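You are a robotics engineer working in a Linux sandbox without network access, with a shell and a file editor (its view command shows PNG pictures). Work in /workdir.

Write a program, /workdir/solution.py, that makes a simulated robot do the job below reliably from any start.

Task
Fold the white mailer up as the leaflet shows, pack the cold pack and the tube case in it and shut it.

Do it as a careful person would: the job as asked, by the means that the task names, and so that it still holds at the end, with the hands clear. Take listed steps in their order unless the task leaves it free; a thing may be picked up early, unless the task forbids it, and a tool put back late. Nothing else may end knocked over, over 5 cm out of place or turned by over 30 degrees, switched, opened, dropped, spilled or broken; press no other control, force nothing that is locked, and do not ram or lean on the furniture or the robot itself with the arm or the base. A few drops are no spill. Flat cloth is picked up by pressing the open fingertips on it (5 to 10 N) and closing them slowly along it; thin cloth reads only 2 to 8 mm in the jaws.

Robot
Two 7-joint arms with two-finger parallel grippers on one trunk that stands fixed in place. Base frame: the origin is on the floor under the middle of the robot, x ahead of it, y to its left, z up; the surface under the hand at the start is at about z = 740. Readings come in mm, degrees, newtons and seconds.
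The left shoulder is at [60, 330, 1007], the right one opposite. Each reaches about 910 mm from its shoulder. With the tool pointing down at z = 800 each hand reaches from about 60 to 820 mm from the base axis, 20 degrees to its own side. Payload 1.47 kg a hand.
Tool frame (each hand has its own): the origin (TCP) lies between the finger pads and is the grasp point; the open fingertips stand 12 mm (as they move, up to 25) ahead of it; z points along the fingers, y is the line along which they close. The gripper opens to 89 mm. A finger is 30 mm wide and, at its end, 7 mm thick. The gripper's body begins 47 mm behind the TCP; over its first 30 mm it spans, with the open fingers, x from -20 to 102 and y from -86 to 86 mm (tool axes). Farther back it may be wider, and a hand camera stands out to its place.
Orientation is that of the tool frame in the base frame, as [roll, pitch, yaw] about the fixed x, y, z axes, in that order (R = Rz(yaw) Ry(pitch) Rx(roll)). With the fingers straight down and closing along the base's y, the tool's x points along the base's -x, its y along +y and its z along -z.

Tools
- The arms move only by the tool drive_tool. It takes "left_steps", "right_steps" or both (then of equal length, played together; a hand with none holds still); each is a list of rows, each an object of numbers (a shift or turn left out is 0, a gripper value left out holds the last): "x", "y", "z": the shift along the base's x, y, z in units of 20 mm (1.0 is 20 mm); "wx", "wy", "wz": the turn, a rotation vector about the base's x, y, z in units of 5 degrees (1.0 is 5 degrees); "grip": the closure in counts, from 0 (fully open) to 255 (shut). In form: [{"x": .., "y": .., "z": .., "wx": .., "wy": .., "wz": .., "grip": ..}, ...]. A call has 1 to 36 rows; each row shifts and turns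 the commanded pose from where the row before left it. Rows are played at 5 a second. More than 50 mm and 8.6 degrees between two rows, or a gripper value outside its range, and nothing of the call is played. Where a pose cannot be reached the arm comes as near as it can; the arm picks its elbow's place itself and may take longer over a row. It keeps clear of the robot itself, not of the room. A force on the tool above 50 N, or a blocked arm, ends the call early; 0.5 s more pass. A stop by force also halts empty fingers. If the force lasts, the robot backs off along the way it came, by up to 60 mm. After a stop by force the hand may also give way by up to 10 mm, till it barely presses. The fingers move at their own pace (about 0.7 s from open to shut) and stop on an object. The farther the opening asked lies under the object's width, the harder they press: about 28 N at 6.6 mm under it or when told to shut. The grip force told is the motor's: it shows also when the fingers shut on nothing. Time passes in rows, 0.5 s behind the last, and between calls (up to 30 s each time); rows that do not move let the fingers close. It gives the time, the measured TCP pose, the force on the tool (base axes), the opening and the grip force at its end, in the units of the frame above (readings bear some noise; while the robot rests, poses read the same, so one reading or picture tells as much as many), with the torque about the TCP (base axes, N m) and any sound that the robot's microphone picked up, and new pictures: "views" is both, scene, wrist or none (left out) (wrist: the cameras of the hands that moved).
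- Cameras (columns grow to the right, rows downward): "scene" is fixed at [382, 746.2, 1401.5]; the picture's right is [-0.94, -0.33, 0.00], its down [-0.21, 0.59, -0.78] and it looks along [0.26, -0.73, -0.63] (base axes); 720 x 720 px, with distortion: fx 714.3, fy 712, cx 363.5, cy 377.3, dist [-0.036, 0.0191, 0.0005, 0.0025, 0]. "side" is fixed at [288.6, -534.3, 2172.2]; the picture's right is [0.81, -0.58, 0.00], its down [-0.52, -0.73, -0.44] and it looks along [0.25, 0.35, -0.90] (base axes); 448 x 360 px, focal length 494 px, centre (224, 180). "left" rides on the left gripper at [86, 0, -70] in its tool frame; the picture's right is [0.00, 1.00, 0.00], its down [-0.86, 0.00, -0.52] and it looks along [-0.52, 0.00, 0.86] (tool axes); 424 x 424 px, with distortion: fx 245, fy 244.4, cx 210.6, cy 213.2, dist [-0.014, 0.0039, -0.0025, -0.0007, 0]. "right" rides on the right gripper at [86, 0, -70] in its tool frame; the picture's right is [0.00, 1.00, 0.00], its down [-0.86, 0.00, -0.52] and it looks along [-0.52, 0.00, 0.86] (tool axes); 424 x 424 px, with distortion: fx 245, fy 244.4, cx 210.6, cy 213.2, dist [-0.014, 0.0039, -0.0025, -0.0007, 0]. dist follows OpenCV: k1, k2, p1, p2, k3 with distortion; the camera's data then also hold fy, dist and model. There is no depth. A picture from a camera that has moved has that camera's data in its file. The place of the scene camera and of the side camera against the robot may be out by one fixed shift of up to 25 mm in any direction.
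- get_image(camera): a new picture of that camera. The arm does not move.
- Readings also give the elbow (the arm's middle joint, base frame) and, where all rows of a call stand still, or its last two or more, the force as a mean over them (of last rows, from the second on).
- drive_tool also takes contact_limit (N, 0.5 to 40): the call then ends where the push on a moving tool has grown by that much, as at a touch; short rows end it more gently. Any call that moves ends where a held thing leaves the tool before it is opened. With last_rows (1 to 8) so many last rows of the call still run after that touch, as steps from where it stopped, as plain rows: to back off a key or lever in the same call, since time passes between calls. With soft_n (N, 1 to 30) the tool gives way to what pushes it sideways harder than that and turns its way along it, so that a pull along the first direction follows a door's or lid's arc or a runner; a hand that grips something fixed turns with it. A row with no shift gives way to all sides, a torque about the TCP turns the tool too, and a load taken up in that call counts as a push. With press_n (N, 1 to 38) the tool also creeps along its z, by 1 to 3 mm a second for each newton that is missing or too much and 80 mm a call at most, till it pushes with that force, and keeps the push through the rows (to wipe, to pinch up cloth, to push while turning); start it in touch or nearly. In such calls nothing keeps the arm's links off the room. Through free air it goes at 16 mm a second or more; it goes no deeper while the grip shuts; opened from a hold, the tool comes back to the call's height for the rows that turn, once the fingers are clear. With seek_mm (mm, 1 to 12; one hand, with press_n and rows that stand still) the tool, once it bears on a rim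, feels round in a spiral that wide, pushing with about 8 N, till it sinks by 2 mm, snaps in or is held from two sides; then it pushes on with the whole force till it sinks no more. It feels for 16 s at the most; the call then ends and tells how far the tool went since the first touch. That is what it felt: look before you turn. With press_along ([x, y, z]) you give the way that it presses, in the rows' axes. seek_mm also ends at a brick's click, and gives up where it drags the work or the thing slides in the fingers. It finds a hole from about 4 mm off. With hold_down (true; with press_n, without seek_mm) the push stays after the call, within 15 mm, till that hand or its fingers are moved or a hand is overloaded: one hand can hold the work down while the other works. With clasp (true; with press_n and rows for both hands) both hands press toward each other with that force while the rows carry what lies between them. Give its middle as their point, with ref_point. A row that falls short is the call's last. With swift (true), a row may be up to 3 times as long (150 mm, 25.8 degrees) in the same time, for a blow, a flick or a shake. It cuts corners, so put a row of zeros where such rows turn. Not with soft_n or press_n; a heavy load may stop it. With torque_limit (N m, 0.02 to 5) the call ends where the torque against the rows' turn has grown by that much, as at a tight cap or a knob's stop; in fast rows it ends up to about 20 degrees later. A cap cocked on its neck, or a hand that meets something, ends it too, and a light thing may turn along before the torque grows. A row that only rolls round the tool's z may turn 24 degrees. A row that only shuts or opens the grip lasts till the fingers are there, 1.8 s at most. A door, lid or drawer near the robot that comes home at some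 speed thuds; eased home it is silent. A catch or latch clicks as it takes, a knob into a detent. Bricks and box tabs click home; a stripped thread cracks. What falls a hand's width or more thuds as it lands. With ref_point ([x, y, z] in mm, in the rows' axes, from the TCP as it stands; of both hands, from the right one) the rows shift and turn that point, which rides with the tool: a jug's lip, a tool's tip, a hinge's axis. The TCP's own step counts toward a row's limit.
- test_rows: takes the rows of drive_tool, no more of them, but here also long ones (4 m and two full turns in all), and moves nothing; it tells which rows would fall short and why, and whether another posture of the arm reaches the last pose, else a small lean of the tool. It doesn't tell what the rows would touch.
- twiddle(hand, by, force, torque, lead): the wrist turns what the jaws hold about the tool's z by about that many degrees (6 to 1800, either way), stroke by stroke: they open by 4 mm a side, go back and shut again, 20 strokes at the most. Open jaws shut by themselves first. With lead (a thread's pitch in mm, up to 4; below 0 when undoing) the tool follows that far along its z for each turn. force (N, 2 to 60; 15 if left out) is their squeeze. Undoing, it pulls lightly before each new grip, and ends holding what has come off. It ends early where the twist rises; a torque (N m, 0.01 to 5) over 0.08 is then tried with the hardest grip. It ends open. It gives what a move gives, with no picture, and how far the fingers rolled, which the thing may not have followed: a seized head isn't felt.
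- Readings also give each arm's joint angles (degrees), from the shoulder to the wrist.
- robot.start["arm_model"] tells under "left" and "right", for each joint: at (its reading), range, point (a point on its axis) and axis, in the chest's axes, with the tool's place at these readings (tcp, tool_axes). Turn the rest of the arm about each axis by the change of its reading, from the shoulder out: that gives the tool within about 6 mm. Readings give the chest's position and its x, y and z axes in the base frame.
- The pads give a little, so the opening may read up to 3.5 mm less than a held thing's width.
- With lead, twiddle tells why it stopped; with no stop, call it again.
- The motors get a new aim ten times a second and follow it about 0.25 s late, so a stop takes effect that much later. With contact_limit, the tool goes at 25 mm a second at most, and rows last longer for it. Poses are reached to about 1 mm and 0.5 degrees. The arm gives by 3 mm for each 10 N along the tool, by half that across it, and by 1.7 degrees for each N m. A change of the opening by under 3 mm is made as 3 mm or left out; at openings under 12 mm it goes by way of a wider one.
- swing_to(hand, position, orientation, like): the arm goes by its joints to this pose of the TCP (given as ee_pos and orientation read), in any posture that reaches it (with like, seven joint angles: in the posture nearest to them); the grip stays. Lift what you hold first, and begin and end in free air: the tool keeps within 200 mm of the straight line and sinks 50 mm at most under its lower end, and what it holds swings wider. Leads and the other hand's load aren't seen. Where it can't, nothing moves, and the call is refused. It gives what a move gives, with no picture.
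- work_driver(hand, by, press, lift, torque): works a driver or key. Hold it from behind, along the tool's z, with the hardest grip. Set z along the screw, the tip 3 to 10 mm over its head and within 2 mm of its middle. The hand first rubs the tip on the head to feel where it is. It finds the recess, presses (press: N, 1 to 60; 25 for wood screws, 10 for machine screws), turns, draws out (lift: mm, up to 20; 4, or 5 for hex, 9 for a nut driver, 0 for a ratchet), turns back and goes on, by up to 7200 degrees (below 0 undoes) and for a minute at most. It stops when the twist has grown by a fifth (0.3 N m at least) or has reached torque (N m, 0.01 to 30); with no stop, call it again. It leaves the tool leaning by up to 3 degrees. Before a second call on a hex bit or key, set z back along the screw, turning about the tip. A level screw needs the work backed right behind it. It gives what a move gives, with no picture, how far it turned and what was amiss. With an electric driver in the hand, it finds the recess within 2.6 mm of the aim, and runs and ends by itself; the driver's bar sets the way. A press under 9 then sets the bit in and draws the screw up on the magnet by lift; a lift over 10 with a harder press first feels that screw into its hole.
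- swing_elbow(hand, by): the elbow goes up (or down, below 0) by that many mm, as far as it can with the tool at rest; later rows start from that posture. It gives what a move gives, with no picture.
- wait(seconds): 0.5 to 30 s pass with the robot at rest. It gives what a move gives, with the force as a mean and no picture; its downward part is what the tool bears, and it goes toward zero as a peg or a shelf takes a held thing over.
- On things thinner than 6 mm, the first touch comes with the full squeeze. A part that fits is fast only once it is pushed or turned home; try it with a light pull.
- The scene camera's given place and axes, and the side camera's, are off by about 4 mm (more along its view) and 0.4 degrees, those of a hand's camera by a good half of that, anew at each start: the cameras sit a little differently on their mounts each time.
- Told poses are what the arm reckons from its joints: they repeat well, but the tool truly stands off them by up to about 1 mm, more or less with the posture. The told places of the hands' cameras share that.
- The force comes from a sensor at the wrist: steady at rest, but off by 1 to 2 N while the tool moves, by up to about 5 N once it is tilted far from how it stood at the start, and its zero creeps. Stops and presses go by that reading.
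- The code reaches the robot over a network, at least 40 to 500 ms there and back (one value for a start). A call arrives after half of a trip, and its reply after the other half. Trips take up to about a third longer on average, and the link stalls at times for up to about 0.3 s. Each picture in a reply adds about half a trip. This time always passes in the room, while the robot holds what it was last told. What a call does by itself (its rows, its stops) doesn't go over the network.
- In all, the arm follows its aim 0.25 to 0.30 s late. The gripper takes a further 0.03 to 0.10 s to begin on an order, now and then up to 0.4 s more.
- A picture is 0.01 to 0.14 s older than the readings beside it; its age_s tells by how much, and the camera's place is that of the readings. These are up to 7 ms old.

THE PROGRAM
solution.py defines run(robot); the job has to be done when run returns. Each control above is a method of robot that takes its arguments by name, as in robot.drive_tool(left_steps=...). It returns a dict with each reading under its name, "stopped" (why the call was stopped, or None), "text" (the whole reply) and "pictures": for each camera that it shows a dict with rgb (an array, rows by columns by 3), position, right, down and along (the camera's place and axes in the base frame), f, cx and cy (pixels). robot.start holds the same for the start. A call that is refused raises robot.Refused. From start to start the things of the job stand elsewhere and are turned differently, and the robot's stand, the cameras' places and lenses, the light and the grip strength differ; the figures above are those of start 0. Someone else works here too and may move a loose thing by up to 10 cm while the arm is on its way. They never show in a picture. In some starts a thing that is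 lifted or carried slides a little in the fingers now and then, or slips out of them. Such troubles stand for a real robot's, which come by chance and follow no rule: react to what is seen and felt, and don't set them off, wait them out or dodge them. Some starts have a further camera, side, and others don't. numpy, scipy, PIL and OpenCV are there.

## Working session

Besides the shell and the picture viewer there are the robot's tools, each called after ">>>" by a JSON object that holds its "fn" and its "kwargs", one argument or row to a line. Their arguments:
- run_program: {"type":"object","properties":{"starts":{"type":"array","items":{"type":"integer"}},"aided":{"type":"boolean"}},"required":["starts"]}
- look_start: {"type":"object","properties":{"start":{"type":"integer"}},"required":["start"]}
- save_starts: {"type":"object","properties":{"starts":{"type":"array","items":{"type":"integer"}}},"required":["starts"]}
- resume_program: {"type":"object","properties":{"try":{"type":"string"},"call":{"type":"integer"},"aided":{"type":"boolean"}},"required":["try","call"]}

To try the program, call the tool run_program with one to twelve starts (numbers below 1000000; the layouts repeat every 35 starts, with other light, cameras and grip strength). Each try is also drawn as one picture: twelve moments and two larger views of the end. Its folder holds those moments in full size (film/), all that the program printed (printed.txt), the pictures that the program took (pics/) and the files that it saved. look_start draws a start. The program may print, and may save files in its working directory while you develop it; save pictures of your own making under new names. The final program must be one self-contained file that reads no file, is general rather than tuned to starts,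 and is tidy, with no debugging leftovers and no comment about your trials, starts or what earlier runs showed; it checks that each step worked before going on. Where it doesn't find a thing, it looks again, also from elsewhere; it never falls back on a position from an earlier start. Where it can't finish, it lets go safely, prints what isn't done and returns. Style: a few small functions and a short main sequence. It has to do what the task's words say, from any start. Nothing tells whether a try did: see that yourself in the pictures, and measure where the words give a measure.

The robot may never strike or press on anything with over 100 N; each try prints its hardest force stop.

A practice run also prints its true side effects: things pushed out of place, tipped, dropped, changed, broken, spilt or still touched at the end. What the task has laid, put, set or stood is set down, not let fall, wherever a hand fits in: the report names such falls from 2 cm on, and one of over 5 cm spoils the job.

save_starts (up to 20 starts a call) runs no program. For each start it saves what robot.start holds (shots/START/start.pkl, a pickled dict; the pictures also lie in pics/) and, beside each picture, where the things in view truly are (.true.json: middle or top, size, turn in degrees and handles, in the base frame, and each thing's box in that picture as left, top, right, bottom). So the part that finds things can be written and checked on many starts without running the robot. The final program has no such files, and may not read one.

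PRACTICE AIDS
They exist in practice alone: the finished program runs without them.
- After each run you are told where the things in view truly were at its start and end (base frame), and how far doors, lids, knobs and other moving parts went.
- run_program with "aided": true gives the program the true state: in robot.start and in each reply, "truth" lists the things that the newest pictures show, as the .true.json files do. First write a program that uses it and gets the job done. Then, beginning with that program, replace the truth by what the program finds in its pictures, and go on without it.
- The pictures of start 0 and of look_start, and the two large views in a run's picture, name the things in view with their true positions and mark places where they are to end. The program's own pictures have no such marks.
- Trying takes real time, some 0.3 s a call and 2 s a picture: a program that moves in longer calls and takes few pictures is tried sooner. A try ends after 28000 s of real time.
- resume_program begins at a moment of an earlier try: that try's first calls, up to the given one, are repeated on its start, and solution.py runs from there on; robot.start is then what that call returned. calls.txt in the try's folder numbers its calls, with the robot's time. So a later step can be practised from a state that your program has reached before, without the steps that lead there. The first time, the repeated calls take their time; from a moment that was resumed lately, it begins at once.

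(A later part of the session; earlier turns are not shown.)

```bash
cd /workdir; f(){ grep -v "swing\|\] r \[\| r \[\|STATE" | sed 's/ J\[.*\]//; s/sd \[.*//; s/stopped in row.*/STOP/; s/array//g' | cut -c1-120; }
echo == 0; sed -n '/^DROP -68/,/TROUBLE/p' runs/088_start0/log.txt | f | tail -22; echo == 9;  sed -n '/^DROP -54/,/TROUBLE/p' runs/088_start9/log.txt | f | grep -v "  fit" | head -36
```

```text
== 0
  item cold pack (([591.8,  12. ,  89.9]), True) ([601.0, 30.0, 768.0], -90.0, 63)
   #272 drive t686 l [591  12 854] F[-0.3 -0.5 -0.9] w0.0 g22 
   #273 drive t688 l [592  12 829] F[-0.4 -0.5  0.4] w0.0 g22 STOP
   #274 drive t690 l [593  12 828] F[-1.   0.5  5.5] w0.0 g22 
   #275 drive t694 l [682  14 805] F[-0.3 -0.9 -0.2] w0.0 g22 
   #276 drive t696 l [681  14 874] F[-0.5 -0.6 -0.8] w0.0 g23 
   #277 drive t697 l [680  14 965] F[-0.2 -0.7 -0.2] w0.0 g22 
  fit #280 ok [528.6   0.9  90. ] moved [ 3.  -0.1 -0.1] err [-0.4  0.9  0. ] 
  item cold pack (([627.2,  35.2,  85.7]), True) ([626.0, 31.0, 748.0], -94.0, 180)
   #282 drive t706 l [627  36 874] F[-0.4 -0.6 -0.3] w88.8 g0 
  item cold pack (([627.1,  34.2,  86.1]), True) ([626.0, 31.0, 748.0], -94.0, 180)
   #284 drive t708 l [625  36 794] F[-0.4 -0.3 -3. ] w89.2 g0 
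  item cold pack (([624.9,  36.1,  85.6]), True) ([626.0, 31.0, 748.0], -94.0, 180)
   #286 drive t710 l [627  34 799] F[-0.5 -0.7 -0.6] w78.8 g0 
   #287 drive t712 l [627  35 769] F[-0.2 -0.9 -1.1] w78.8 g0 
   #288 drive t720 l [628  35 770] F[-1.   0.4  2.2] w58.0 g28 
   #289 drive t722 l [628  34 785] F[-0.2 -0.7 -2.4] w58.0 g28 
  in hand [ 2.7 -5.8  4.1] est [627.3  36.9 766.8] ([629.0, 30.0, 763.0], -94.0, 180)
   #291 drive t725 l [636  91 783] F[ 0.  -0.4 -2.7] w58.0 g28 
  fit #293 BAD [567.7  -3.2  95.1] moved [39.2 -4.2  5.1] err [ 12.7 -53.2   5.1] 
  fit #293 BAD [555.2  66.1 102.1] moved [26.6 65.2 12.1] err [ 0.2 16.1 12.1] 
TROUBLE Trouble('the mailer does not look as it should')
== 9
DROP -54 cold pack (([ 18., -53.,  73.]), 91.0, 0) box [466.0, -3.0] 90.0 t 705.1
   #297 drive t724 l [536  -3 973] F[0.  0.4 0.4] w89.0 g0 
  item cold pack (([508. ,   8.5,  90.9]), True) ([519.0, 15.0, 813.0], 91.0, 0)
   #299 drive t727 l [ 404  150 1032] F[0.6 0.2 0.3] w0.0 g22 
   #300 drive t730 l [509   9 855] F[ 0.4 -0.1  0. ] w0.0 g22 
   #301 drive t732 l [509   9 844] F[ 0.8  0.2 -0.2] w0.0 g23 STOP
   #302 drive t733 l [508   9 835] F[0.8 0.7 0.5] w0.0 g23 
   #303 drive t736 l [468  -3 818] F[0.8 0.2 0.4] w0.0 g23 
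   #304 drive t737 l [467  -4 888] F[1.3 0.6 0.3] w0.0 g23 
   #305 drive t738 l [468  -2 963] F[ 0.5  0.1 -0.7] w0.0 g23 
   #309 drive t744 l [554  -4 974] F[ 0.6 -0.1 -0.2] w89.0 g0 
  item cold pack (([516.7,  12.4,  97.5]), False) ([514.0, 16.0, 771.0], 89.0, 56)
   #311 drive t746 l [ 423  150 1032] F[ 0.7  0.1 -0.3] w0.0 g22 
   #312 drive t749 l [517  12 854] F[ 0.7  0.1 -0.5] w0.0 g23 
   #313 drive t751 l [517  13 823] F[0.7 0.2 0.3] w0.0 g23 
   #314 drive t753 l [517  12 819] F[-0.8  0.3  3.5] w0.0 g23 
   #315 drive t755 l [486  -4 806] F[0.5 0.1 0.4] w0.0 g23 
   #316 drive t756 l [486  -4 875] F[0.4 0.2 0.2] w0.0 g23 
   #317 drive t758 l [486  -3 964] F[ 0.3 -0.1  0.1] w0.0 g23 
   #321 drive t763 l [554  -5 973] F[ 0.3  0.  -0.3] w89.0 g0 
  item cold pack (([522.5,  10.6,  89.1]), True) ([515.0, 15.0, 770.0], 89.0, 54)
   #323 drive t765 l [ 424  150 1032] F[0.2 0.2 0.4] w0.0 g23 
   #324 drive t768 l [524  10 855] F[ 0.5 -0.5  1.1] w0.0 g23 
   #325 drive t772 l [522  11 785] F[-0.5  0.   0.7] w0.0 g23 STOP
   #326 drive t773 l [524  10 784] F[-0.4 -0.1  4.6] w0.0 g22 
   #327 drive t776 l [488  -4 783] F[0.5 0.3 4.7] w0.0 g22 
   #328 drive t777 l [487  -4 850] F[ 0.3  0.4 -0.2] w0.0 g23 
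   #329 drive t778 l [487  -4 964] F[ 0.4 -0.3 -0.5] w0.0 g22 
   #333 drive t784 l [555  -6 974] F[ 0.6 -0.1 -0.3] w89.0 g0 
  item cold pack (([474.5,  -2.5,  94. ]), True) ([475.0, 1.0, 751.0], 93.0, 0)
   #335 drive t786 l [ 424  150 1032] F[0.  0.3 0. ] w0.0 g23 
   #336 drive t789 l [475  -3 855] F[0.8 0.1 0.1] w0.0 g23 
   #337 drive t792 l [475  -2 784] F[ 0.7 -0.1  0.1] w0.0 g23 
   #338 drive t794 l [475  -3 783] F[-1.4  1.9  6.6] w0.0 g22 
   #339 drive t796 l [488  -4 783] F[-1.4  0.9  5.4] w0.0 g22 
   #340 drive t797 l [488  -4 851] F[0.6 0.5 0.6] w0.0 g22 
```

```bash
cd /workdir; wc -l w/sol.py; cat w/sol.py | sed -n 1,420p
```

```text
1384 w/sol.py
"""Folds the flat mailer, packs the cold pack and the tube case in it and shuts the lid.

Mailer axes: u along the long walls, v from the front wall to the lid, z up from the table.
A side is 1 for the left hand and -1 for the right; once the lid faces the robot, u * side is that hand's end.
Lengths are in mm, angles in degrees, forces in N.
"""
import contextlib
import copy
import re
from typing import NamedTuple

import cv2
import numpy as np
from scipy.ndimage import distance_transform_edt, map_coordinates
from scipy.spatial.transform import Rotation

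TABLE = 740.0
BEAM = 162.0  # the front of the robot's own cross-beam, whose top is level with the table
CARD = 3.0
TABS = 2
TIP = 24.0
FULL_GAP = 88.8
SIDES = {1: 'left', -1: 'right'}
ITEMS = {'cold pack': (104, 55, 17), 'tube case': (125, 48, 22)}
ROUNDING = (3, 2.8, 4.5)
HINGE = np.array((54, 64.3))  # v and z of the lid's crease
X, Y, Z = np.eye(3)


class Trouble(Exception):
    """A step did not turn out as it should."""


def require(condition, otherwise):
    if not condition:
        raise Trouble(otherwise)


# ---------------------------------------------------------------- geometry

def vec(*a):
    return np.array(a, float)


def sin(a):
    return np.sin(np.radians(a))


def cos(a):
    return np.cos(np.radians(a))


def wrap(a):
    return (a + 180) % 360 - 180


def turn(axis, angle):
    x, y, z = axis
    k = vec((0, -z, y), (z, 0, -x), (-y, x, 0))
    return np.eye(3) + sin(angle) * k + (1 - cos(angle)) * k @ k


def from_rotvec(w):
    return Rotation.from_rotvec(np.radians(w)).as_matrix()


def to_rotvec(R):
    return np.degrees(Rotation.from_matrix(R).as_rotvec())


def pointing(fingers, camera):
    return np.c_[camera, np.cross(fingers, camera), fingers]


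def tool(side, lean=0, ahead=0, camera=0):
    """Fingers down, the camera swung from ahead toward the hand's own side, the body leaned outward and ahead."""
    return turn(Y, ahead) @ turn(X, -side * lean) @ pointing(-Z, vec(cos(camera), side * sin(camera), 0))


class Frame:
    """A place and heading on the table."""

    def __init__(self, x, y, yaw):
        self.x, self.y, self.yaw = x, y, yaw
        self.origin, self.R = vec(x, y, TABLE), turn(Z, yaw)

    def __call__(self, u, v, z):
        return self.origin + self.along(u, v, z)

    def along(self, u, v, z=0):
        return self.R @ vec(u, v, z)

    def local(self, point):
        return (point - self.origin) @ self.R

    def tool(self, side, lean=0, ahead=0, camera=0):
        return turn(Z, self.yaw - 90) @ tool(side, lean, ahead, camera)

    def toward(self, other, steps):
        change = vec(other.x - self.x, other.y - self.y, wrap(other.yaw - self.yaw))
        return [Frame(*(vec(self.x, self.y, self.yaw) + change * f)) for f in np.linspace(0, 1, steps + 1)]


class Item(Frame):
    """Where an item lies, level above the table, and its size as it lies there: flat or on edge."""

    def __init__(self, name, size, level, x, y, yaw):
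        super().__init__(x, y, yaw)
        self.name, self.size, self.level = name, vec(*size), level
        self.length, self.width, self.height = size
        self.flat = self.width > self.height


def blank_panels():
    """name -> (parent, point on its crease, outward direction, outline), as the blank lies flat."""
    def mirrored(points, su, sv=1):
        return [(su * u, sv * v) for u, v in points]

    def strip(half, a, b):
        return [(-half, a), (half, a), (half, b), (-half, b)]

    flap = [(77, 221.5), (77, 260), (74, 268.5), (67.5, 275), (59, 278)]
    ear = [(90, 56.5), (138.7, 56.5), (138.7, 98), (115, 114), (90, 114)]
    wing = [(82, 119), (100, 124), (120, 140), (135, 162), (135, 197), (82, 215)]
    roll = (('outer wall', 93.2, 156.4, 55, 55), ('wall top', 156.4, 163.1, 51, 51),
            ('inner wall', 163.1, 223.3, 51, 48.5))
    panels = {
        'floor': (None, None, None, strip(93, -54, 54)),
        'front wall': ('floor', (0, -54), (0, -1), strip(90, -54, -116.5)),
        'back wall': ('floor', (0, 54), (0, 1), strip(90, 54, 116.8)),
        'lid': ('back wall', (0, 116.8), (0, 1), strip(82, 116.8, 221.5)),
        'flap': ('lid', (0, 221.5), (0, 1), flap + mirrored(flap, -1)),
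    }
    for s, side in SIDES.items():
        panels[f'{side} front ear'] = 'front wall', (90 * s, 0), (s, 0), mirrored(ear, s, -1)
        panels[f'{side} back ear'] = 'back wall', (90 * s, 0), (s, 0), mirrored(ear, s)
        panels[f'{side} wing'] = 'lid', (82 * s, 0), (s, 0), mirrored(wing, s)
        parent = 'floor'
        for part, a, b, wide, narrow in roll:
            outline = [(a, wide), (b, narrow), (b, -narrow), (a, -wide)]
            panels[f'{side} {part}'] = parent, (a * s, 0), (s, 0), mirrored(outline, s)
            parent = f'{side} {part}'
    return panels


PANELS = blank_panels()


def slabs(frame, angles):
    """The corners of both faces of every panel in the base frame, with the creases at these angles."""
    poses, corners = {}, []
    for name, (parent, crease, out, outline) in PANELS.items():
        R, t = poses.get(parent, (frame.R, frame(0, 0, CARD / 2)))
        if angles.get(name):
            Q, p = turn((out[1], -out[0], 0), angles[name]), vec(*crease, 0)
            R, t = R @ Q, t + R @ (p - Q @ p)
        poses[name] = R, t
        middle = np.array(outline) @ R[:, :2].T + t
        corners.append(np.r_[middle - R[:, 2] * CARD / 2, middle + R[:, 2] * CARD / 2])
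    return corners


def block(middle, R, size):
    signs = [(a, b, c) for a in (-1, 1) for b in (-1, 1) for c in (-1, 1)]
    return middle + (np.array(signs) * size / 2) @ R.T


# ---------------------------------------------------------------- vision

CELL = 4
GRID = np.dstack(np.meshgrid(np.arange(120, 1040, CELL), np.arange(-780, 820, CELL), [TABLE], indexing='ij'))


def paint(canvas, pixels):
    hull = cv2.convexHull(np.clip(pixels, -4000, 4000).astype(np.float32))
    cv2.fillConvexPoly(canvas, np.round(hull * 16).astype(np.int32), 1, shift=4)


def cells(points):
    """Column and row in GRID of points."""
    return ((points - GRID[0, 0]) / CELL)[..., 1::-1]


def balanced(rgb):
    """Brightness and the shares of red, green and blue, with the cast taken out by the green table's known colour."""
    def split(rgb):
        return rgb.mean(2), *(rgb.transpose(2, 0, 1) / (rgb.mean(2) + 10))

    rgb = cv2.GaussianBlur(np.asarray(rgb, np.float32), (0, 0), 0.7)
    light, r, g, b = split(rgb)
    tint = cv2.blur(g - (r + b) / 2, (5, 5)) * (light > 55)
    return split(rgb * vec(126, 152, 138) / np.median(rgb[tint > np.percentile(tint, 95) - 0.06], 0))


class Picture:
    """A hand camera's picture with its geometry and with how much each pixel looks like table, floor or card."""

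    def __init__(self, data, error):
        self.error = error
        self.position = np.array(data['position'], float)
        self.axes = np.array([data['right'], data['down'], data['along']], float)
        self.focal, self.centre = vec(data['f'], data.get('fy', data['f'])), vec(data['cx'], data['cy'])
        self.dist = np.array(data.get('dist', np.zeros(5)), float)
        light, r, g, b = balanced(data['rgb'])
        green = g - (r + b) / 2
        black = light < np.where(cv2.blur(green, (3, 3)) > 0.09, 26, 42)
        gripper = black | (np.arange(len(light))[:, None] > self.centre[1] + 0.62 * self.focal[1])
        self.table = np.clip(green / 0.135, 0, 1) * ~gripper
        self.ground = np.where(gripper, np.nan, np.maximum(self.table, np.clip((b - r - 0.1) / 0.2, 0, 1)))
        self.card = np.nan_to_num(1 - self.ground) * (light > 90) * (r - b < 0.25)
        self.colours = {'cold pack': (g - r > 0.3) & (b - g > 0.22) & ~gripper,
                        'tube case': (r - g > 0.35) & (g - b > 0.2) & ~gripper}

    def project(self, points):
        """Pixels of points; error is how far the camera is off its told pose (shift and turn, own axes)."""
        p = ((points - self.position) @ self.axes.T - self.error[:3]) @ from_rotvec(self.error[3:])
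        flat = p[..., :2] / np.maximum(p[..., 2:], 15)
        near = np.clip(flat, -1.1, 1.1)
        k1, k2, p1, p2, k3 = self.dist
        r = (near ** 2).sum(-1, keepdims=True)
        bent = flat * (1 + r * (k1 + r * (k2 + r * k3))) + 2 * near * (near @ vec(p2, p1))[..., None] + r * vec(p2, p1)
        return bent * self.focal + self.centre

    def sample(self, layer, pixels, outside=0.0):
        return map_coordinates(layer.astype(np.float32), [pixels[..., 1], pixels[..., 0]], order=1, cval=outside)

    def from_above(self, layer, height=0):
        return self.sample(layer, self.project(GRID + Z * height))

    def cover(self, solids):
        mask = np.zeros(self.table.shape, np.uint8)
        for corners in solids:
            paint(mask, self.project(corners))
        return mask

    def silhouette(self, solids):
        """Points along the outline of convex solids, each as a share t of the way from corner i to corner j."""
        corners, first = np.concatenate(solids), np.cumsum([0] + [len(s) for s in solids])
        pixels = np.clip(self.project(corners), -4000, 4000).astype(np.float32)
        hulls = [cv2.convexHull(pixels[a:b], returnPoints=False)[:, 0] + a for a, b in zip(first, first[1:])]
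        i, j = np.concatenate(hulls), np.concatenate([np.roll(hull, -1) for hull in hulls])
        counts = np.minimum(np.linalg.norm(pixels[j] - pixels[i], axis=1) // 4, 200).astype(int)
        t = np.concatenate([(np.arange(n) + 0.5) / max(n, 1) for n in counts])[:, None]
        i, j = np.repeat(i, counts), np.repeat(j, counts)
        at, edge = self.project(corners[i] * (1 - t) + corners[j] * t), pixels[j] - pixels[i]
        normal = edge[:, ::-1] * (1, -1) / np.linalg.norm(edge, axis=1, keepdims=True)
        beyond = at[:, None] + vec(2, 4, 6)[:, None] * normal[:, None]
        free = self.sample(self.cover(solids), beyond, 1).sum(1) < 0.2
        return [a[free] for a in (i, j, t, at, normal)]

    def match(self, solids, reach):
        """Those silhouette points where the ground begins within reach pixels, and where it does."""
        i, j, t, at, normal = self.silhouette(solids)
        offsets = np.arange(-reach - 4, reach + 5)
        profiles = self.sample(self.ground, at[:, None] + offsets[:, None] * normal[:, None], np.nan)
        windows = np.lib.stride_tricks.sliding_window_view(profiles, 9, axis=1)
        step = np.nan_to_num(windows[..., 5:].mean(-1) - windows[..., :4].mean(-1))
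        best = np.argmax(step - 0.3 * np.abs(offsets[4:-4]) / (reach + 1), axis=1)
        window = windows[np.arange(len(best)), best]
        low, high = window[:, :2].mean(1), window[:, -2:].mean(1)
        share = np.clip((window[:, 2:7] - low[:, None]) / np.maximum(high - low, 0.1)[:, None], 0, 1)
        found = at + normal * (offsets[4:-4][best] + 2.5 - share.sum(1))[:, None]
        good = (high - low > 0.33) & (high > 0.7) & np.isfinite(found[:, 0])
        return [a[good] for a in (i, j, t, normal, found)]


def fit(model, guess, spread, pictures, reaches=(16, 12, 8, 4, 3)):
    """Adjusts guess till the silhouettes of the solids model(guess) lie on those in the pictures.

    Returns the values, their uncertainties and how many silhouette points agree with them.
    """
    guess, spread = np.array(guess, float), np.array(spread, float)
    values = guess.copy()

    def misses(values):
        corners = np.concatenate(model(values))
        return np.concatenate([((p.project(corners[i] * (1 - t) + corners[j] * t) - found) * normal).sum(1)
                               for p, (i, j, t, normal, found) in zip(pictures, matches)])

    for reach in reaches:
        solids = model(values)
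        matches = [p.match(solids, reach) for p in pictures]
        miss, step = misses(values), np.zeros(len(values))
        J = np.stack([(misses(values + d) - miss) / 0.05 for d in np.eye(len(values)) * 0.05], 1)
        for scale in reach / vec(1, 2, 3, 3):
            weight = 0.25 / (1 + ((miss + J @ step) / scale) ** 2) ** 2
            H = J.T @ (J * weight[:, None]) + np.diag(spread ** -2)
            step = np.linalg.solve(H, (guess - values) / spread ** 2 - J.T @ (weight * miss))
        values = values + step
    return values, np.sqrt(np.diag(np.linalg.inv(H))), int((np.abs(misses(values)) < 1.5).sum())


def bare_share(pictures, solids, apart_from=(), layer='table', least=0.7):
    """How much of what these solids would hide is seen to be bare."""
    shown = []
    for p in pictures:
        inside = cv2.erode(p.cover(solids), np.ones((3, 3))) > cv2.dilate(p.cover(apart_from), np.ones((3, 3)))
        shown.append(getattr(p, layer)[inside] > least)
    shown = np.concatenate(shown)
    return shown.sum() / max(shown.size, 30)


def search(pictures, near, angles, span):
    """The place and heading that explain the card in the pictures best, within span degrees and 4 mm for each."""
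    too_far = np.linalg.norm(GRID - near.origin, axis=2) > 4 * span
    views = [(p.position, p.from_above(p.card - p.table)) for p in pictures]
    best_score, best = -np.inf, None
    for yaw in near.yaw + np.arange(-span, span, 4):
        score, solids = -10.0 * too_far, slabs(Frame(near.x, near.y, yaw), angles)
        for eye, view in views:
            shape = np.zeros((181, 181), np.float32)
            for corners in solids:
                shadow = eye + (corners - eye) * (TABLE - eye[2]) / (corners[:, 2:] - eye[2])
                paint(shape, cells(shadow) - cells(near.origin) + 90)
            rim = cv2.dilate(shape, np.ones((15, 15))) - shape
            score = score + cv2.filter2D(view, -1, shape / shape.sum() - 0.7 * rim / rim.sum(),
                                         borderType=cv2.BORDER_CONSTANT)
        if score.max() > best_score:
            best_score, best = score.max(), Frame(*GRID[np.unravel_index(score.argmax(), score.shape)][:2], yaw)
    return best


def table_edge(pictures):
    """The x of the table's front edge."""
    table = np.max([p.from_above(p.table) for p in pictures], 0)
    table = table[:, np.abs(GRID[0, :, 1]) < 450]
    begins = np.argmax(cv2.blur(table, (1, 7)) > 0.8, 0)
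    require((begins > 8).any(), 'the edge of the table is not to be seen')
    first = np.sort(begins[begins > 8])[(begins > 8).sum() // 4]
    clear = table[first - 8:first + 3, np.abs(begins - first) <= 1]
    low, high = np.median(clear[:2]), np.median(clear[-2:])
    return GRID[first + 2, 0, 0] + CELL * (0.5 - np.median(np.clip((clear - low) / (high - low), 0, 1).sum(0)))


def fit_item(picture, item, placed, guess, spread):
    """Fits the item to the patch of its colour; placed(values) gives its middle and its axes.

    Returns the values and how well the item then covers the patch.
    """
    def model(values):
        return [block(*placed(values), item.size - ROUNDING)]

    colour, near = picture.colours[item.name], cv2.dilate(picture.cover(model(guess)), np.ones((41, 41)))
    patch = cv2.morphologyEx(colour * near, cv2.MORPH_OPEN, np.ones((2, 2)), anchor=(0, 0))
    patch = colour * cv2.dilate(patch, np.ones((3, 3)))
    require(patch.sum() > 30, f'the {item.name} is not where it should be')
    mask = np.zeros(patch.shape, np.float32)
    paint(mask, np.argwhere(patch)[:, ::-1])
    picture = copy.copy(picture)
    picture.ground = picture.ground * 0 + 1 - cv2.GaussianBlur(mask, (0, 0), 0.7)
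    values = fit(model, guess, spread, [picture], (20, 12, 6, 4))[0]
    both = (mask + picture.cover(model(values)))[np.isfinite(picture.ground)]
    return values, (both > 1).sum() / (both > 0).sum()


def find_lying(pictures, name, edge, level, size):
    """The item with this size as it lies, by the picture that shows most of it, and how well it fits."""
    length, width, height = size
    seen = []
    for p in pictures:
        patch = (p.from_above(p.colours[name], level + height) > 0.3) & (GRID[..., 0] > edge - 30)
        patch = cv2.morphologyEx(patch.astype(np.uint8), cv2.MORPH_CLOSE, np.ones((5, 5)))
        for outline in cv2.findContours(patch, cv2.RETR_EXTERNAL, cv2.CHAIN_APPROX_NONE)[0]:
            (x, y), (a, b), yaw = cv2.minAreaRect(GRID[outline[:, 0, 1], outline[:, 0, 0], :2].astype(np.float32))
            misfit = abs(max(a, b) - length) + abs(min(a, b) - width)
            if misfit < 70:
                seen.append((misfit, (x, y, yaw + 90 * (b > a)), p))
    if not seen:
        return None, 0
    _, guess, picture = min(seen, key=lambda s: s[0])
    values, overlap = fit_item(picture, Item(name, size, level, *guess),
                               lambda v: (vec(*v[:2], TABLE + level + height / 2), turn(Z, v[2])), guess, (8, 8, 6))
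    return Item(name, size, level, *values), overlap


def find_item(pictures, name, edge, level=0):
    """Where and how the item lies, level above the table; None if no picture shows it."""
    length, width, height = ITEMS[name]
    flat, flat_fit = find_lying(pictures, name, edge, level, (length, width, height))
    on_edge, edge_fit = find_lying(pictures, name, edge, level, (length, height, width))
    return on_edge if edge_fit > max(flat_fit, 0.7) else flat


# ---------------------------------------------------------------- motion

class Pose(NamedTuple):
    """Where the shut fingertips would be, the tool's axes, and the opening (None keeps it)."""
    tip: np.ndarray
    R: np.ndarray
    gap: float = None

    def moved(self, by):
        return self._replace(tip=self.tip + by)


def fingertips(point, R, gap):
    """The pose that has the middle between the fingertips at point; they draw back as they open."""
    return Pose(point + R[:, 2] * (54.7 - np.sqrt(55 ** 2 - (gap / 2 - 8.9) ** 2)), R, gap)


def resting(point, R):
    """The pose in which the lowest corner of the shut fingertips is level with point."""
    return Pose(point + Z * (15 * abs(R[2, 0]) + 7 * abs(R[2, 1])), R, 0)


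class Link:
    """The robot, its latest readings and the count of the clicks it has heard."""

    def __init__(self, robot):
        self.robot, self.readings, self.clicks = robot, dict(robot.start), 0

    def call(self, control, **arguments):
        try:
            reply = getattr(self.robot, control)(**arguments)
        except self.robot.Refused as refusal:
            raise Trouble(refusal) from refusal
        self.readings.update(reply)
        self.clicks += ' '.join(re.findall(r'heard:.*', reply['text'])).count('click')
        return reply
```

```bash
cd /workdir; sed -n 420,900p w/sol.py
```

```text
class Hand:
    def __init__(self, link, side):
        self.link, self.side, self.name = link, side, SIDES[side]
        self.shoulder = vec(60, 330 * side, TABLE)
        self.camera_error = np.zeros(6)
        self.resync()

    def read(self, what):
        return np.array(self.link.readings[f'{self.name}_{what}'], float)

    def grips(self, width):
        return max(width - 4, 1) < self.read('grip_width') < 1.1 * width + 2.2 and self.read('grasp_force') > 8

    def resync(self):
        """Takes the measured pose as the commanded one."""
        R = Rotation.from_euler('xyz', self.read('orientation'), degrees=True).as_matrix()
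        self.aim = Pose(self.read('ee_pos') + R[:, 2] * TIP, R)

    def go(self, *poses, **options):
        return drive({self: poses}, **options)

    def shift(self, by, **options):
        return self.go(self.aim.moved(by), **options)

    def set_gap(self, gap):
        self.go(self.aim._replace(gap=gap), rows=5)

    def bear_down(self, force):
        self.go(self.aim, rows=5, press_n=force, hold_down=True, press_along=[0, 0, -1])

    def swing(self, pose, lean=0, camera=0, flipped=False):
        """Goes to pose with the elbow up; a flipped wrist leaves more room close to the shoulder."""
        away = pose.tip - self.shoulder
        inward = np.degrees(np.arctan2(-self.side * away[1], away[0]))
        like = vec(inward, 0, 0, 125, 1.3 * lean, 60, inward + camera - 1.3 * lean)
        if flipped:
            like[4:] = like[4] - 180, -like[5], like[6] + 180
        try:
            reply = self.link.call(
                'swing_to', hand=self.name, position=(pose.tip - pose.R[:, 2] * TIP).tolist(), like=like.tolist(),
                orientation=Rotation.from_matrix(pose.R).as_euler('xyz', degrees=True).tolist())
        except Trouble:
            self.go(pose)
            return
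        self.resync()
        require(not reply['stopped'], reply['stopped'])
        self.aim = pose._replace(gap=None)

    def reaching(self, point, R):
        """R, leaned toward the shoulder by as much as it takes to reach point."""
        away = (point - self.shoulder) * (1, 1, 0)
        far = np.linalg.norm(away)
        reach = 707 - (point[2] - TABLE + 47) ** 2 / 1250
        return turn(np.cross(away / far, Z), np.clip((far - reach) / 4.4, 0, 35)) @ R

    def within_reach(self, pose):
        return pose._replace(R=self.reaching(pose.tip, pose.R))

    def picture(self):
        reply = self.link.call('get_image', camera=self.name)
        return Picture(reply['pictures'][self.name], self.camera_error)


def in_between(paths, step, rows):
    """Splits each hand's path into poses one row apart, in step with the other hand's."""
    ways = {hand: [hand.aim] for hand in paths}
    for targets in zip(*paths.values()):
        legs = [(way, way[-1], to, to_rotvec(to.R @ way[-1].R.T)) for way, to in zip(ways.values(), targets)]
        n = max(max(np.linalg.norm(b.tip - a.tip) / step, np.linalg.norm(w) / 8) for _, a, b, w in legs)
        for f in np.linspace(0, 1, max(rows, int(np.ceil(n - 1e-6))) + 1)[1:]:
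            for way, a, b, w in legs:
                way.append(Pose(a.tip + (b.tip - a.tip) * f, from_rotvec(w * f) @ a.R, b.gap))
    return {hand: way[1:] for hand, way in ways.items()}


def row(a, b):
    shift = b.tip - a.tip - (b.R - a.R)[:, 2] * TIP
    values = dict(zip(('x', 'y', 'z', 'wx', 'wy', 'wz'), np.r_[shift / 20, to_rotvec(b.R @ a.R.T) / 5].tolist()))
    if b.gap is not None:
        values['grip'] = int(round(255 * (1 - b.gap / FULL_GAP)))
    return values


def drive(paths, step=40, rows=1, carrying=False, **options):
    """Moves hands along their paths, at most step a row; tells whether a touch that was asked for ended it."""
    ways = in_between(paths, step, rows)
    while any(ways.values()):
        steps = {f'{hand.name}_steps': [row(a, b) for a, b in zip([hand.aim] + way, way[:36])]
                 for hand, way in ways.items()}
        reply = next(iter(ways)).link.call('drive_tool', **steps, **options)
        stop, short = reply['stopped'] or '', re.search(r'.*out of reach.*', reply['text'])
        played = int(re.search(r'row (\d+)', stop).group(1)) - 1 if 'left the tool' in stop else 36
        for hand, way in ways.items():
            hand.aim = way[:36][-1]._replace(gap=None)
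            if stop or short:
                hand.resync()
            del way[:played]
        require(not short, short and short.group())
        if 'as much as was asked' in stop:
            return True
        require(not stop or 'left the tool' in stop and not carrying, stop)
    return False


def drag(paths):
    """Presses the fingertips on what they touch, draws that along their paths and lifts them off."""
    press = dict(press_n=5, press_along=[0, 0, -1])
    drive({hand: [hand.aim] for hand in paths}, rows=4, **press)
    drive(paths, step=6, contact_limit=25, **press)
    drive({hand: [hand.aim.moved(Z * 70)] for hand in paths})
    for hand in paths:
        hand.resync()


# ---------------------------------------------------------------- keeping track of the mailer

class Job:
    """What is known of the table and the mailer, and which hand holds the front wall."""

    def __init__(self, robot):
        self.link = Link(robot)
        self.hands = {side: Hand(self.link, side) for side in SIDES}
        self.box, self.edge, self.lid_side, self.holder = Frame(560, 0, 0), None, None, None
        self.folds = {name: (0, 1) for name in PANELS if name != 'floor'}
        self.angles = dict.fromkeys(self.folds, 0)
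        self.pictures, self.bent_from, self.rolled = [], {}, set()

    def expect(self, name, angle, spread):
        if abs(angle - self.folds[name][0]) > 10:
            self.bent_from[name] = self.folds[name][0], angle
        self.folds[name] = angle, spread

    def cramped(self):
        return self.edge < BEAM + 160

    def brink(self):
        """The x of the blank's middle while its long walls are raised."""
        return self.edge + 32 if self.cramped() else max(self.edge + 32, BEAM + 227)

    def wait(self, seconds):
        self.link.call('wait', seconds=seconds)

    def free_hands(self):
        return [hand for hand in self.hands.values() if hand is not self.holder]


def overview(job, x=560):
    """Pictures of the whole table from high up."""
    for hand in sorted(job.hands.values(), key=lambda h: h.side * h.aim.tip[1]):
        hand.swing(Pose(vec(x, 300 * hand.side, TABLE + 320), tool(hand.side, ahead=-20)))
    drive({hand: [hand.aim._replace(gap=0)] for hand in job.hands.values()}, rows=4)
    return [hand.picture() for hand in job.hands.values()]


def viewpoint(job, hand, back=30):
    """From the hand's own side; higher and closer once the side walls no longer stand out."""
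    back, aside, height, lean = (60, 145, 270, 22) if len(job.rolled) == 2 else (back, 200, 200, 10)
    place = vec(job.box.x - back, job.box.y + aside * hand.side, TABLE + height)
    return Pose(place, tool(hand.side, lean, camera=90), 0)


def fit_mailer(pictures, box, folds, slack):
    """How much of the pictures the refitted mailer explains (0 if it does not fit), its place and its creases."""
    def model(values):
        return slabs(Frame(*values[:3]), dict(zip(folds, values[3:])))

    angles, spreads = zip(*folds.values())
    values, doubt, support = fit(model, (box.x, box.y, box.yaw, *angles), (slack, slack, slack / 2, *spreads), pictures)
    solids = model(values)
    in_view = sum(np.isfinite(p.sample(p.ground, p.silhouette(solids)[3], np.nan)).sum() for p in pictures)
    good = support > max(35, 0.4 * in_view) and max(doubt[:3] * (1, 1, 2)) < 2.5 and bare_share(pictures, solids) < 0.03
    explained = sum(np.nansum(p.cover(solids) * (1 - 5 * p.ground)) for p in pictures)
    return max(explained, 1) * good, Frame(*values[:3]), dict(zip(folds, values[3:]))


def locate(job, pictures, slack=15, span=0, unsure=False):
    """Refits the mailer and tells whether it was found.

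    With a span it is searched for first. If unsure, the latest folds may have come only part of the way.
    """
    found = []
    for share in np.linspace(1, 0, 5 if unsure and job.bent_from else 1):
        partly = {n: (a + share * (b - a), 10) for n, (a, b) in job.bent_from.items() if share < 1}
        folds = {**job.folds, **partly}
        box = search(pictures, job.box, {n: a for n, (a, _) in folds.items()}, span) if span else job.box
        score, box, angles = fit_mailer(pictures, box, folds, slack)
        found.append((score * (0.98 if partly else 1), box, angles, partly))
    score, box, angles, partly = max(found, key=lambda f: f[0])
    if score:
        job.box, job.angles, job.pictures = box, angles, pictures
        job.folds.update({name: (angles[name], 10) for name in partly})
    return score > 0


def look(job, hands=None, back=30, slack=15, unsure=False):
    """Takes the free hands to their viewpoints and locates the mailer anew; returns how far it has moved."""
    hands, last = hands or job.free_hands(), job.box
    drive({hand: [viewpoint(job, hand, back)] for hand in hands})
    pictures = [hand.picture() for hand in hands]
    found = any(locate(job, pictures, slack, span, unsure) for span in (0, 48))
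    require(found, 'the mailer does not look as it should')
    return np.linalg.norm(job.box.origin - last.origin) + 1.5 * abs(wrap(job.box.yaw - last.yaw))


def find_mailer(job):
    """Searches the whole table from high up, from further places if need be, and then looks from close by."""
    pictures = []
    for x in (560, 440, 640):
        pictures += overview(job, x)
        if locate(job, pictures, span=56 if job.lid_side else 180, unsure=True):
            look(job, unsure=True)
            return pictures + job.pictures
    raise Trouble('the mailer is not to be seen')


def survey(job):
    """Finds the blank and the table's edge, and corrects the hand cameras by their views of the blank."""
    def model(values):
        for hand, error in zip(job.hands.values(), values[3:].reshape(2, 6)):
            hand.camera_error[:] = error
        return slabs(Frame(*values[:3]), {})

    pictures = find_mailer(job)
    values, _, _ = fit(model, [job.box.x, job.box.y, job.box.yaw] + [0] * 12,
                       [10, 10, 5] + 2 * [2, 2, 3.5, 0.3, 0.3, 0.3], pictures, (8, 4, 3, 3))
    job.box, job.edge, job.pictures = Frame(*values[:3]), table_edge(pictures), pictures
    job.lid_side = 1 if cos(job.box.yaw) > 0 else -1


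def require_angle(job, name, low, high):
    require(low < job.angles[name] < high, f'the {name} stands at {job.angles[name]:.0f} degrees')


def require_past(job, name, angle, pictures, share=0.5):
    """The table or the floor has to show where the panel would be if it had stopped at that angle."""
    stopped = slabs(job.box, {**job.angles, name: angle})[list(PANELS).index(name)]
    bare = bare_share(pictures, [stopped], slabs(job.box, job.angles), 'ground', 0.5)
    require(bare > share, f'the {name} is not folded')


# ---------------------------------------------------------------- items

def grasp_heading(hand, item):
    """The camera's swing with which the jaws close across the item."""
    return wrap(2 * (item.yaw * hand.side - 45)) / 2 + 45


def over_item(hand, item, height):
    return hand.within_reach(Pose(item(0, 0, height), tool(hand.side, camera=grasp_heading(hand, item)), FULL_GAP))


def spot_item(job, name, pictures):
    """Finds an item in these pictures, or else from high up."""
    item = find_item(pictures, name, job.edge)
    for x in (560, 660, 440):
        item = item or find_item(overview(job, x), name, job.edge)
    require(item, f'the {name} is not to be seen')
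    return item


def require_at(job, hand, name, place, tolerance):
    item = find_item([hand.picture()], name, job.edge)
    require(item and np.linalg.norm(item.origin - place) < tolerance, f'the {name} is not under the hand')


def gripping(item, R):
    """The pose in which the jaws hold the item across its width."""
    return fingertips(item(0, 0, item.level + max(8, item.height - 16)), R, item.width)


def grasp(hand, item, R, spare):
    """Comes down on the item with spare room in the jaws, grips it and lifts it a little."""
    hand.go(hand.aim._replace(gap=item.width + spare), rows=2)
    met = hand.go(gripping(item, R)._replace(gap=None), step=5, contact_limit=10)
    require(not met, f'the fingers meet something at the {item.name}')
    hand.set_gap(item.width - 8)
    require(hand.grips(item.width), f'the {item.name} is not in the jaws')
    hand.shift(Z * 16, step=8, carrying=True)


def pick(job, hand, item):
    """Looks at an item on the table from close by and takes it up; returns how it lay."""
    hand.swing(over_item(hand, item, 190), camera=grasp_heading(hand, item))
    for _ in range(4):
        hand.go(over_item(hand, item, 110), rows=4)
        last, item = item, find_item([hand.picture()], item.name, job.edge)
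        require(item, f'the {last.name} is not where it was')
        if np.linalg.norm(item.origin - last.origin) < 15:
            break
    R = over_item(hand, item, 24).R
    hand.go(gripping(item, R).moved(-R[:, 2] * 30)._replace(gap=FULL_GAP))
    require_at(job, hand, item.name, item.origin, 18)
    grasp(hand, item, R, 24)
    return item


def in_hand(hand, item):
    """The held item's middle and axes in the tool's frame, seen by the hand's own camera."""
    def held(values):
        return vec(values[0], 0, values[1]), turn(Y, values[2])

    def placed(values):
        middle, axes = held(values)
        return hand.aim.tip + hand.aim.R @ middle, hand.aim.R @ axes

    picture = hand.picture()
    require(hand.grips(item.width), f'the {item.name} has slipped out')
    beyond_tips = gripping(item, tool(hand.side)).tip[2] - item(0, 0, item.level + item.height / 2)[2]
    return held(fit_item(picture, item, placed, (0, beyond_tips, 0), (12, 4, 8))[0])


def holding_at(place, level, item, held, R):
    """The pose that has the held item's axes along those of the tool R and its lowest edge level above place."""
    middle, axes = held
    centre = place + Z * (level + np.abs(R[2]) @ item.size / 2)
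    return Pose(centre - R @ axes.T @ middle, R @ axes.T)


def work_area(job):
    """The cells that the blank and the lowered hands will pass over."""
    frames = [job.box]
    while next_place(frames[-1], job) and len(frames) < 60:
        frames += frames[-1].toward(next_place(frames[-1], job), 4)
    bench = bench_place(job)
    area = np.zeros(GRID.shape[:2], np.uint8)
    for frame in frames:
        paint(area, cells(np.concatenate(slabs(frame, {}))))
    for frame in frames[-1].toward(bench, 8):
        paint(area, cells(block(frame.origin, frame.R, (450, 130, 0))))
    paint(area, cells(block(bench(0, -25, 0), bench.R, (730, 50, 0))))
    paint(area, cells(block(bench.origin, bench.R, (460, 230, 0))))
    return area


def set_aside(job, name, side, survey_pictures):
    """Moves the item to the nearest free place on the table if it lies in the way of the folding."""
    hand, item = job.hands[side], spot_item(job, name, survey_pictures)
    footprint = np.zeros(GRID.shape[:2], np.uint8)
    paint(footprint, cells(block(item.origin, item.R, item.size)))
    to_work = distance_transform_edt(work_area(job) == 0) * CELL
    if to_work[footprint > 0].min() > 25:
        return
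    bare = np.max([p.from_above(p.table) for p in survey_pictures], 0) > 0.6
    to_rim = distance_transform_edt(bare | (cv2.dilate(footprint, np.ones((15, 15))) > 0)) * CELL
    reach = np.linalg.norm(GRID - hand.shoulder, axis=2)
    score = np.minimum(np.minimum(to_work - 30, to_rim - 10), 70) - 0.02 * np.linalg.norm(GRID - item.origin, axis=2)
    score -= 0.15 * np.maximum(reach - 620, 0)
    score[(reach < 280) | (reach > 695) | (GRID[..., 1] * side < 200)] = -np.inf
    place = GRID[np.unravel_index(score.argmax(), score.shape)]
    item = pick(job, hand, item)
    hand.shift(place - item.origin, step=25, carrying=True)
    upright = tool(side, camera=grasp_heading(hand, item))
    hand.go(holding_at(place, -1, item, in_hand(hand, item), upright), step=4, contact_limit=5)
    hand.set_gap(item.width + 20)
    hand.go(hand.aim.moved(Z * 30), hand.within_reach(hand.aim.moved(Z * 110)))
    require_at(job, hand, name, place, 25)
    hand.go(hand.within_reach(hand.aim.moved(Z * 90)))


# ---------------------------------------------------------------- laying the blank and raising its long walls

def next_place(box, job):
    """Where the next stroke is to take the blank, or None once it lies right.

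    It is to lie with its lid to one side and a corner of its front wall and of its flap over the table's edge,
    so that a finger gets under them. The overhanging side wall droops, so it either stays short of the beam or
    slides onto it in one stroke, askew, while the table still bears it.
    """
    crossing = job.cramped() and box.x > BEAM + 215
    angle = wrap(90 - (101 if crossing else 86.5) * job.lid_side - box.yaw)
    inland = abs(angle) > 21 or crossing and abs(box.x - job.edge - 125) > 16
    shift = vec((job.edge + 125 if inland else job.brink()) - box.x, -55 * job.lid_side - box.y)
    if abs(angle) < 1.4 and abs(shift[0]) < 5 and abs(shift[1]) < 25:
        return None
    shift *= 65 / max(np.linalg.norm(shift), 65)
    return Frame(box.x + shift[0], box.y + shift[1], box.yaw + np.clip(angle, -48, 48))


def bench_place(job):
    """Where the box stands for the rest of the work: the lid toward the robot, an end toward each hand."""
    return Frame(max(job.edge + 70, 460), 0, 90)


def stroke(job, goal):
    """Drags the blank toward goal under a fingertip of each hand; the blank lags behind them."""
    box = job.box
    shift, angle = (goal.origin - box.origin) / 0.72, wrap(goal.yaw - box.yaw) / 0.58
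    shares = np.linspace(0, 1, max(2, int(abs(angle) / 6) + 1) + 1)
    turns = [turn(Z, angle * (f - 0.5)) for f in shares]
    ways = {hand: np.array([box(0, 18, CARD) + shift * (f - 0.2) + Q @ Y * 95 * side for f, Q in zip(shares, turns)])
            for side, hand in job.hands.items()}
    inward = X * max(0, job.edge + 30 - min(way[:, 0].min() for way in ways.values()))
    paths = {hand: [resting(p, hand.reaching(p, Q @ tool(hand.side, 10))) for p, Q in zip(way + inward, turns)]
             for hand, way in ways.items()}
    drive({hand: [path[0].moved(Z * z) for z in (70, 9, 0)] for hand, path in paths.items()})
    drag({hand: path[1:] for hand, path in paths.items()})
    job.box = goal


def lay_blank(job):
    for hand in job.hands.values():
        hand.swing(viewpoint(job, hand), 10, 90)
    for _ in range(14):
        look(job, slack=30)
        goal = next_place(job.box, job)
        if goal is None:
            return
        stroke(job, goal)
    raise Trouble('the blank does not come to lie at the edge')


def behind_panel(box, crease, out, angle, length, lane):
    """The shut fingers, leaned outward, as they bear a panel of this length at angle; lane is along its crease."""
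    def heading(a):
        return box.along(*out) * cos(a) + Z * sin(a)

    hinge = box(*(vec(*crease) + np.abs(out[::-1]) * lane), CARD / 2)
    panel, inward, body, back = heading(angle), heading(angle + 90), heading(50), heading(140)
    if angle < 50:
        tip = hinge + length * panel - 13 * back - 28 * body
    else:
        corners = [a * back + b * body for a, b in ((7, 0), (13, 8), (-7, 0), (-13, 8))]
        tip = hinge + (length - 20) * panel - max(corners, key=lambda c: c @ inward)
    across = np.cross(Z, heading(0))
    return Pose(tip - inward * CARD / 2, pointing(-body, across * np.sign(across[0])), 0)


def sweep(box, crease, out, *keys):
    """The poses of behind_panel through keys of (angle, length, lane)."""
    filled = [vec(*keys[0])]
    for a, b in zip(np.array(keys), np.array(keys[1:])):
        filled += list(np.linspace(a, b, int(np.ceil(max(np.abs(b - a) / (5, 20, 20)))) + 1)[1:])
    return [behind_panel(box, crease, out, *key) for key in filled]


def pin_floor(job, hand, u, v, lean):
    """Holds the blank down with a fingertip and has the other hand see that it lies where it did."""
    pose = resting(job.box(u, v, CARD), tool(hand.side, lean))
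    hand.go(pose.moved(job.box.along(0, -33, 90)), pose.moved(job.box.along(0, -33, 10)), pose.moved(Z * 10))
    hand.go(pose, step=5)
    hand.bear_down(20)
    require(look(job, [job.hands[-hand.side]]) < 10, 'the blank has been moved')


def lift_off(hand, height, back=0):
    hand.go(hand.aim.moved(Z * 15), hand.aim.moved(Z * height - hand.aim.R[:, 2] * back), step=25)
    hand.resync()


def free_lane(job, end, length):
    """The u at which a long wall's free edge stands out from the table far enough for a finger."""
    return (job.edge - 36 - job.box(0, end * (54 + length), 0)[0]) / job.box.R[0, 0]


def overfold(job, hand, end, length, beside, there, back):
    """Comes under a long wall's free edge, bends it far past upright and lets it take the set.

    The finger passes the angles of beside outside the table's edge, and then the keys of there and back.
    """
    box, out, lane = job.box, (0, end), free_lane(job, end, length)
    require(abs(lane) < 99, 'the blank has moved off the edge')
    poses = sweep(box, (0, 54 * end), out, *[(angle, length, lane) for angle in (-5, *beside)], *there)
    square = turn(Z, 90 - 90 * job.lid_side - box.yaw)
    poses = [pose._replace(R=square @ pose.R) if pose.tip[2] < TABLE - 10 else pose for pose in poses]
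    before, clear = (poses[0].moved(vec(0, y * end * job.lid_side, z)) for y, z in ((40, 0), (130, 220)))
    hand.swing(clear, lean=40, flipped=job.cramped())
    hand.go(before.moved(Z * 110), before)
    hand.go(*poses, step=20)
    job.wait(30)
    poses = sweep(box, (0, 54 * end), out, there[-1], *back)
    hand.go(*poses, poses[-1].moved(box.along(*out) * 30), step=20)
    hand.go(clear)
    if job.cramped():
        hand.swing(clear, lean=40)


def raise_back_wall(job):
    lay_blank(job)
    s = job.lid_side
```

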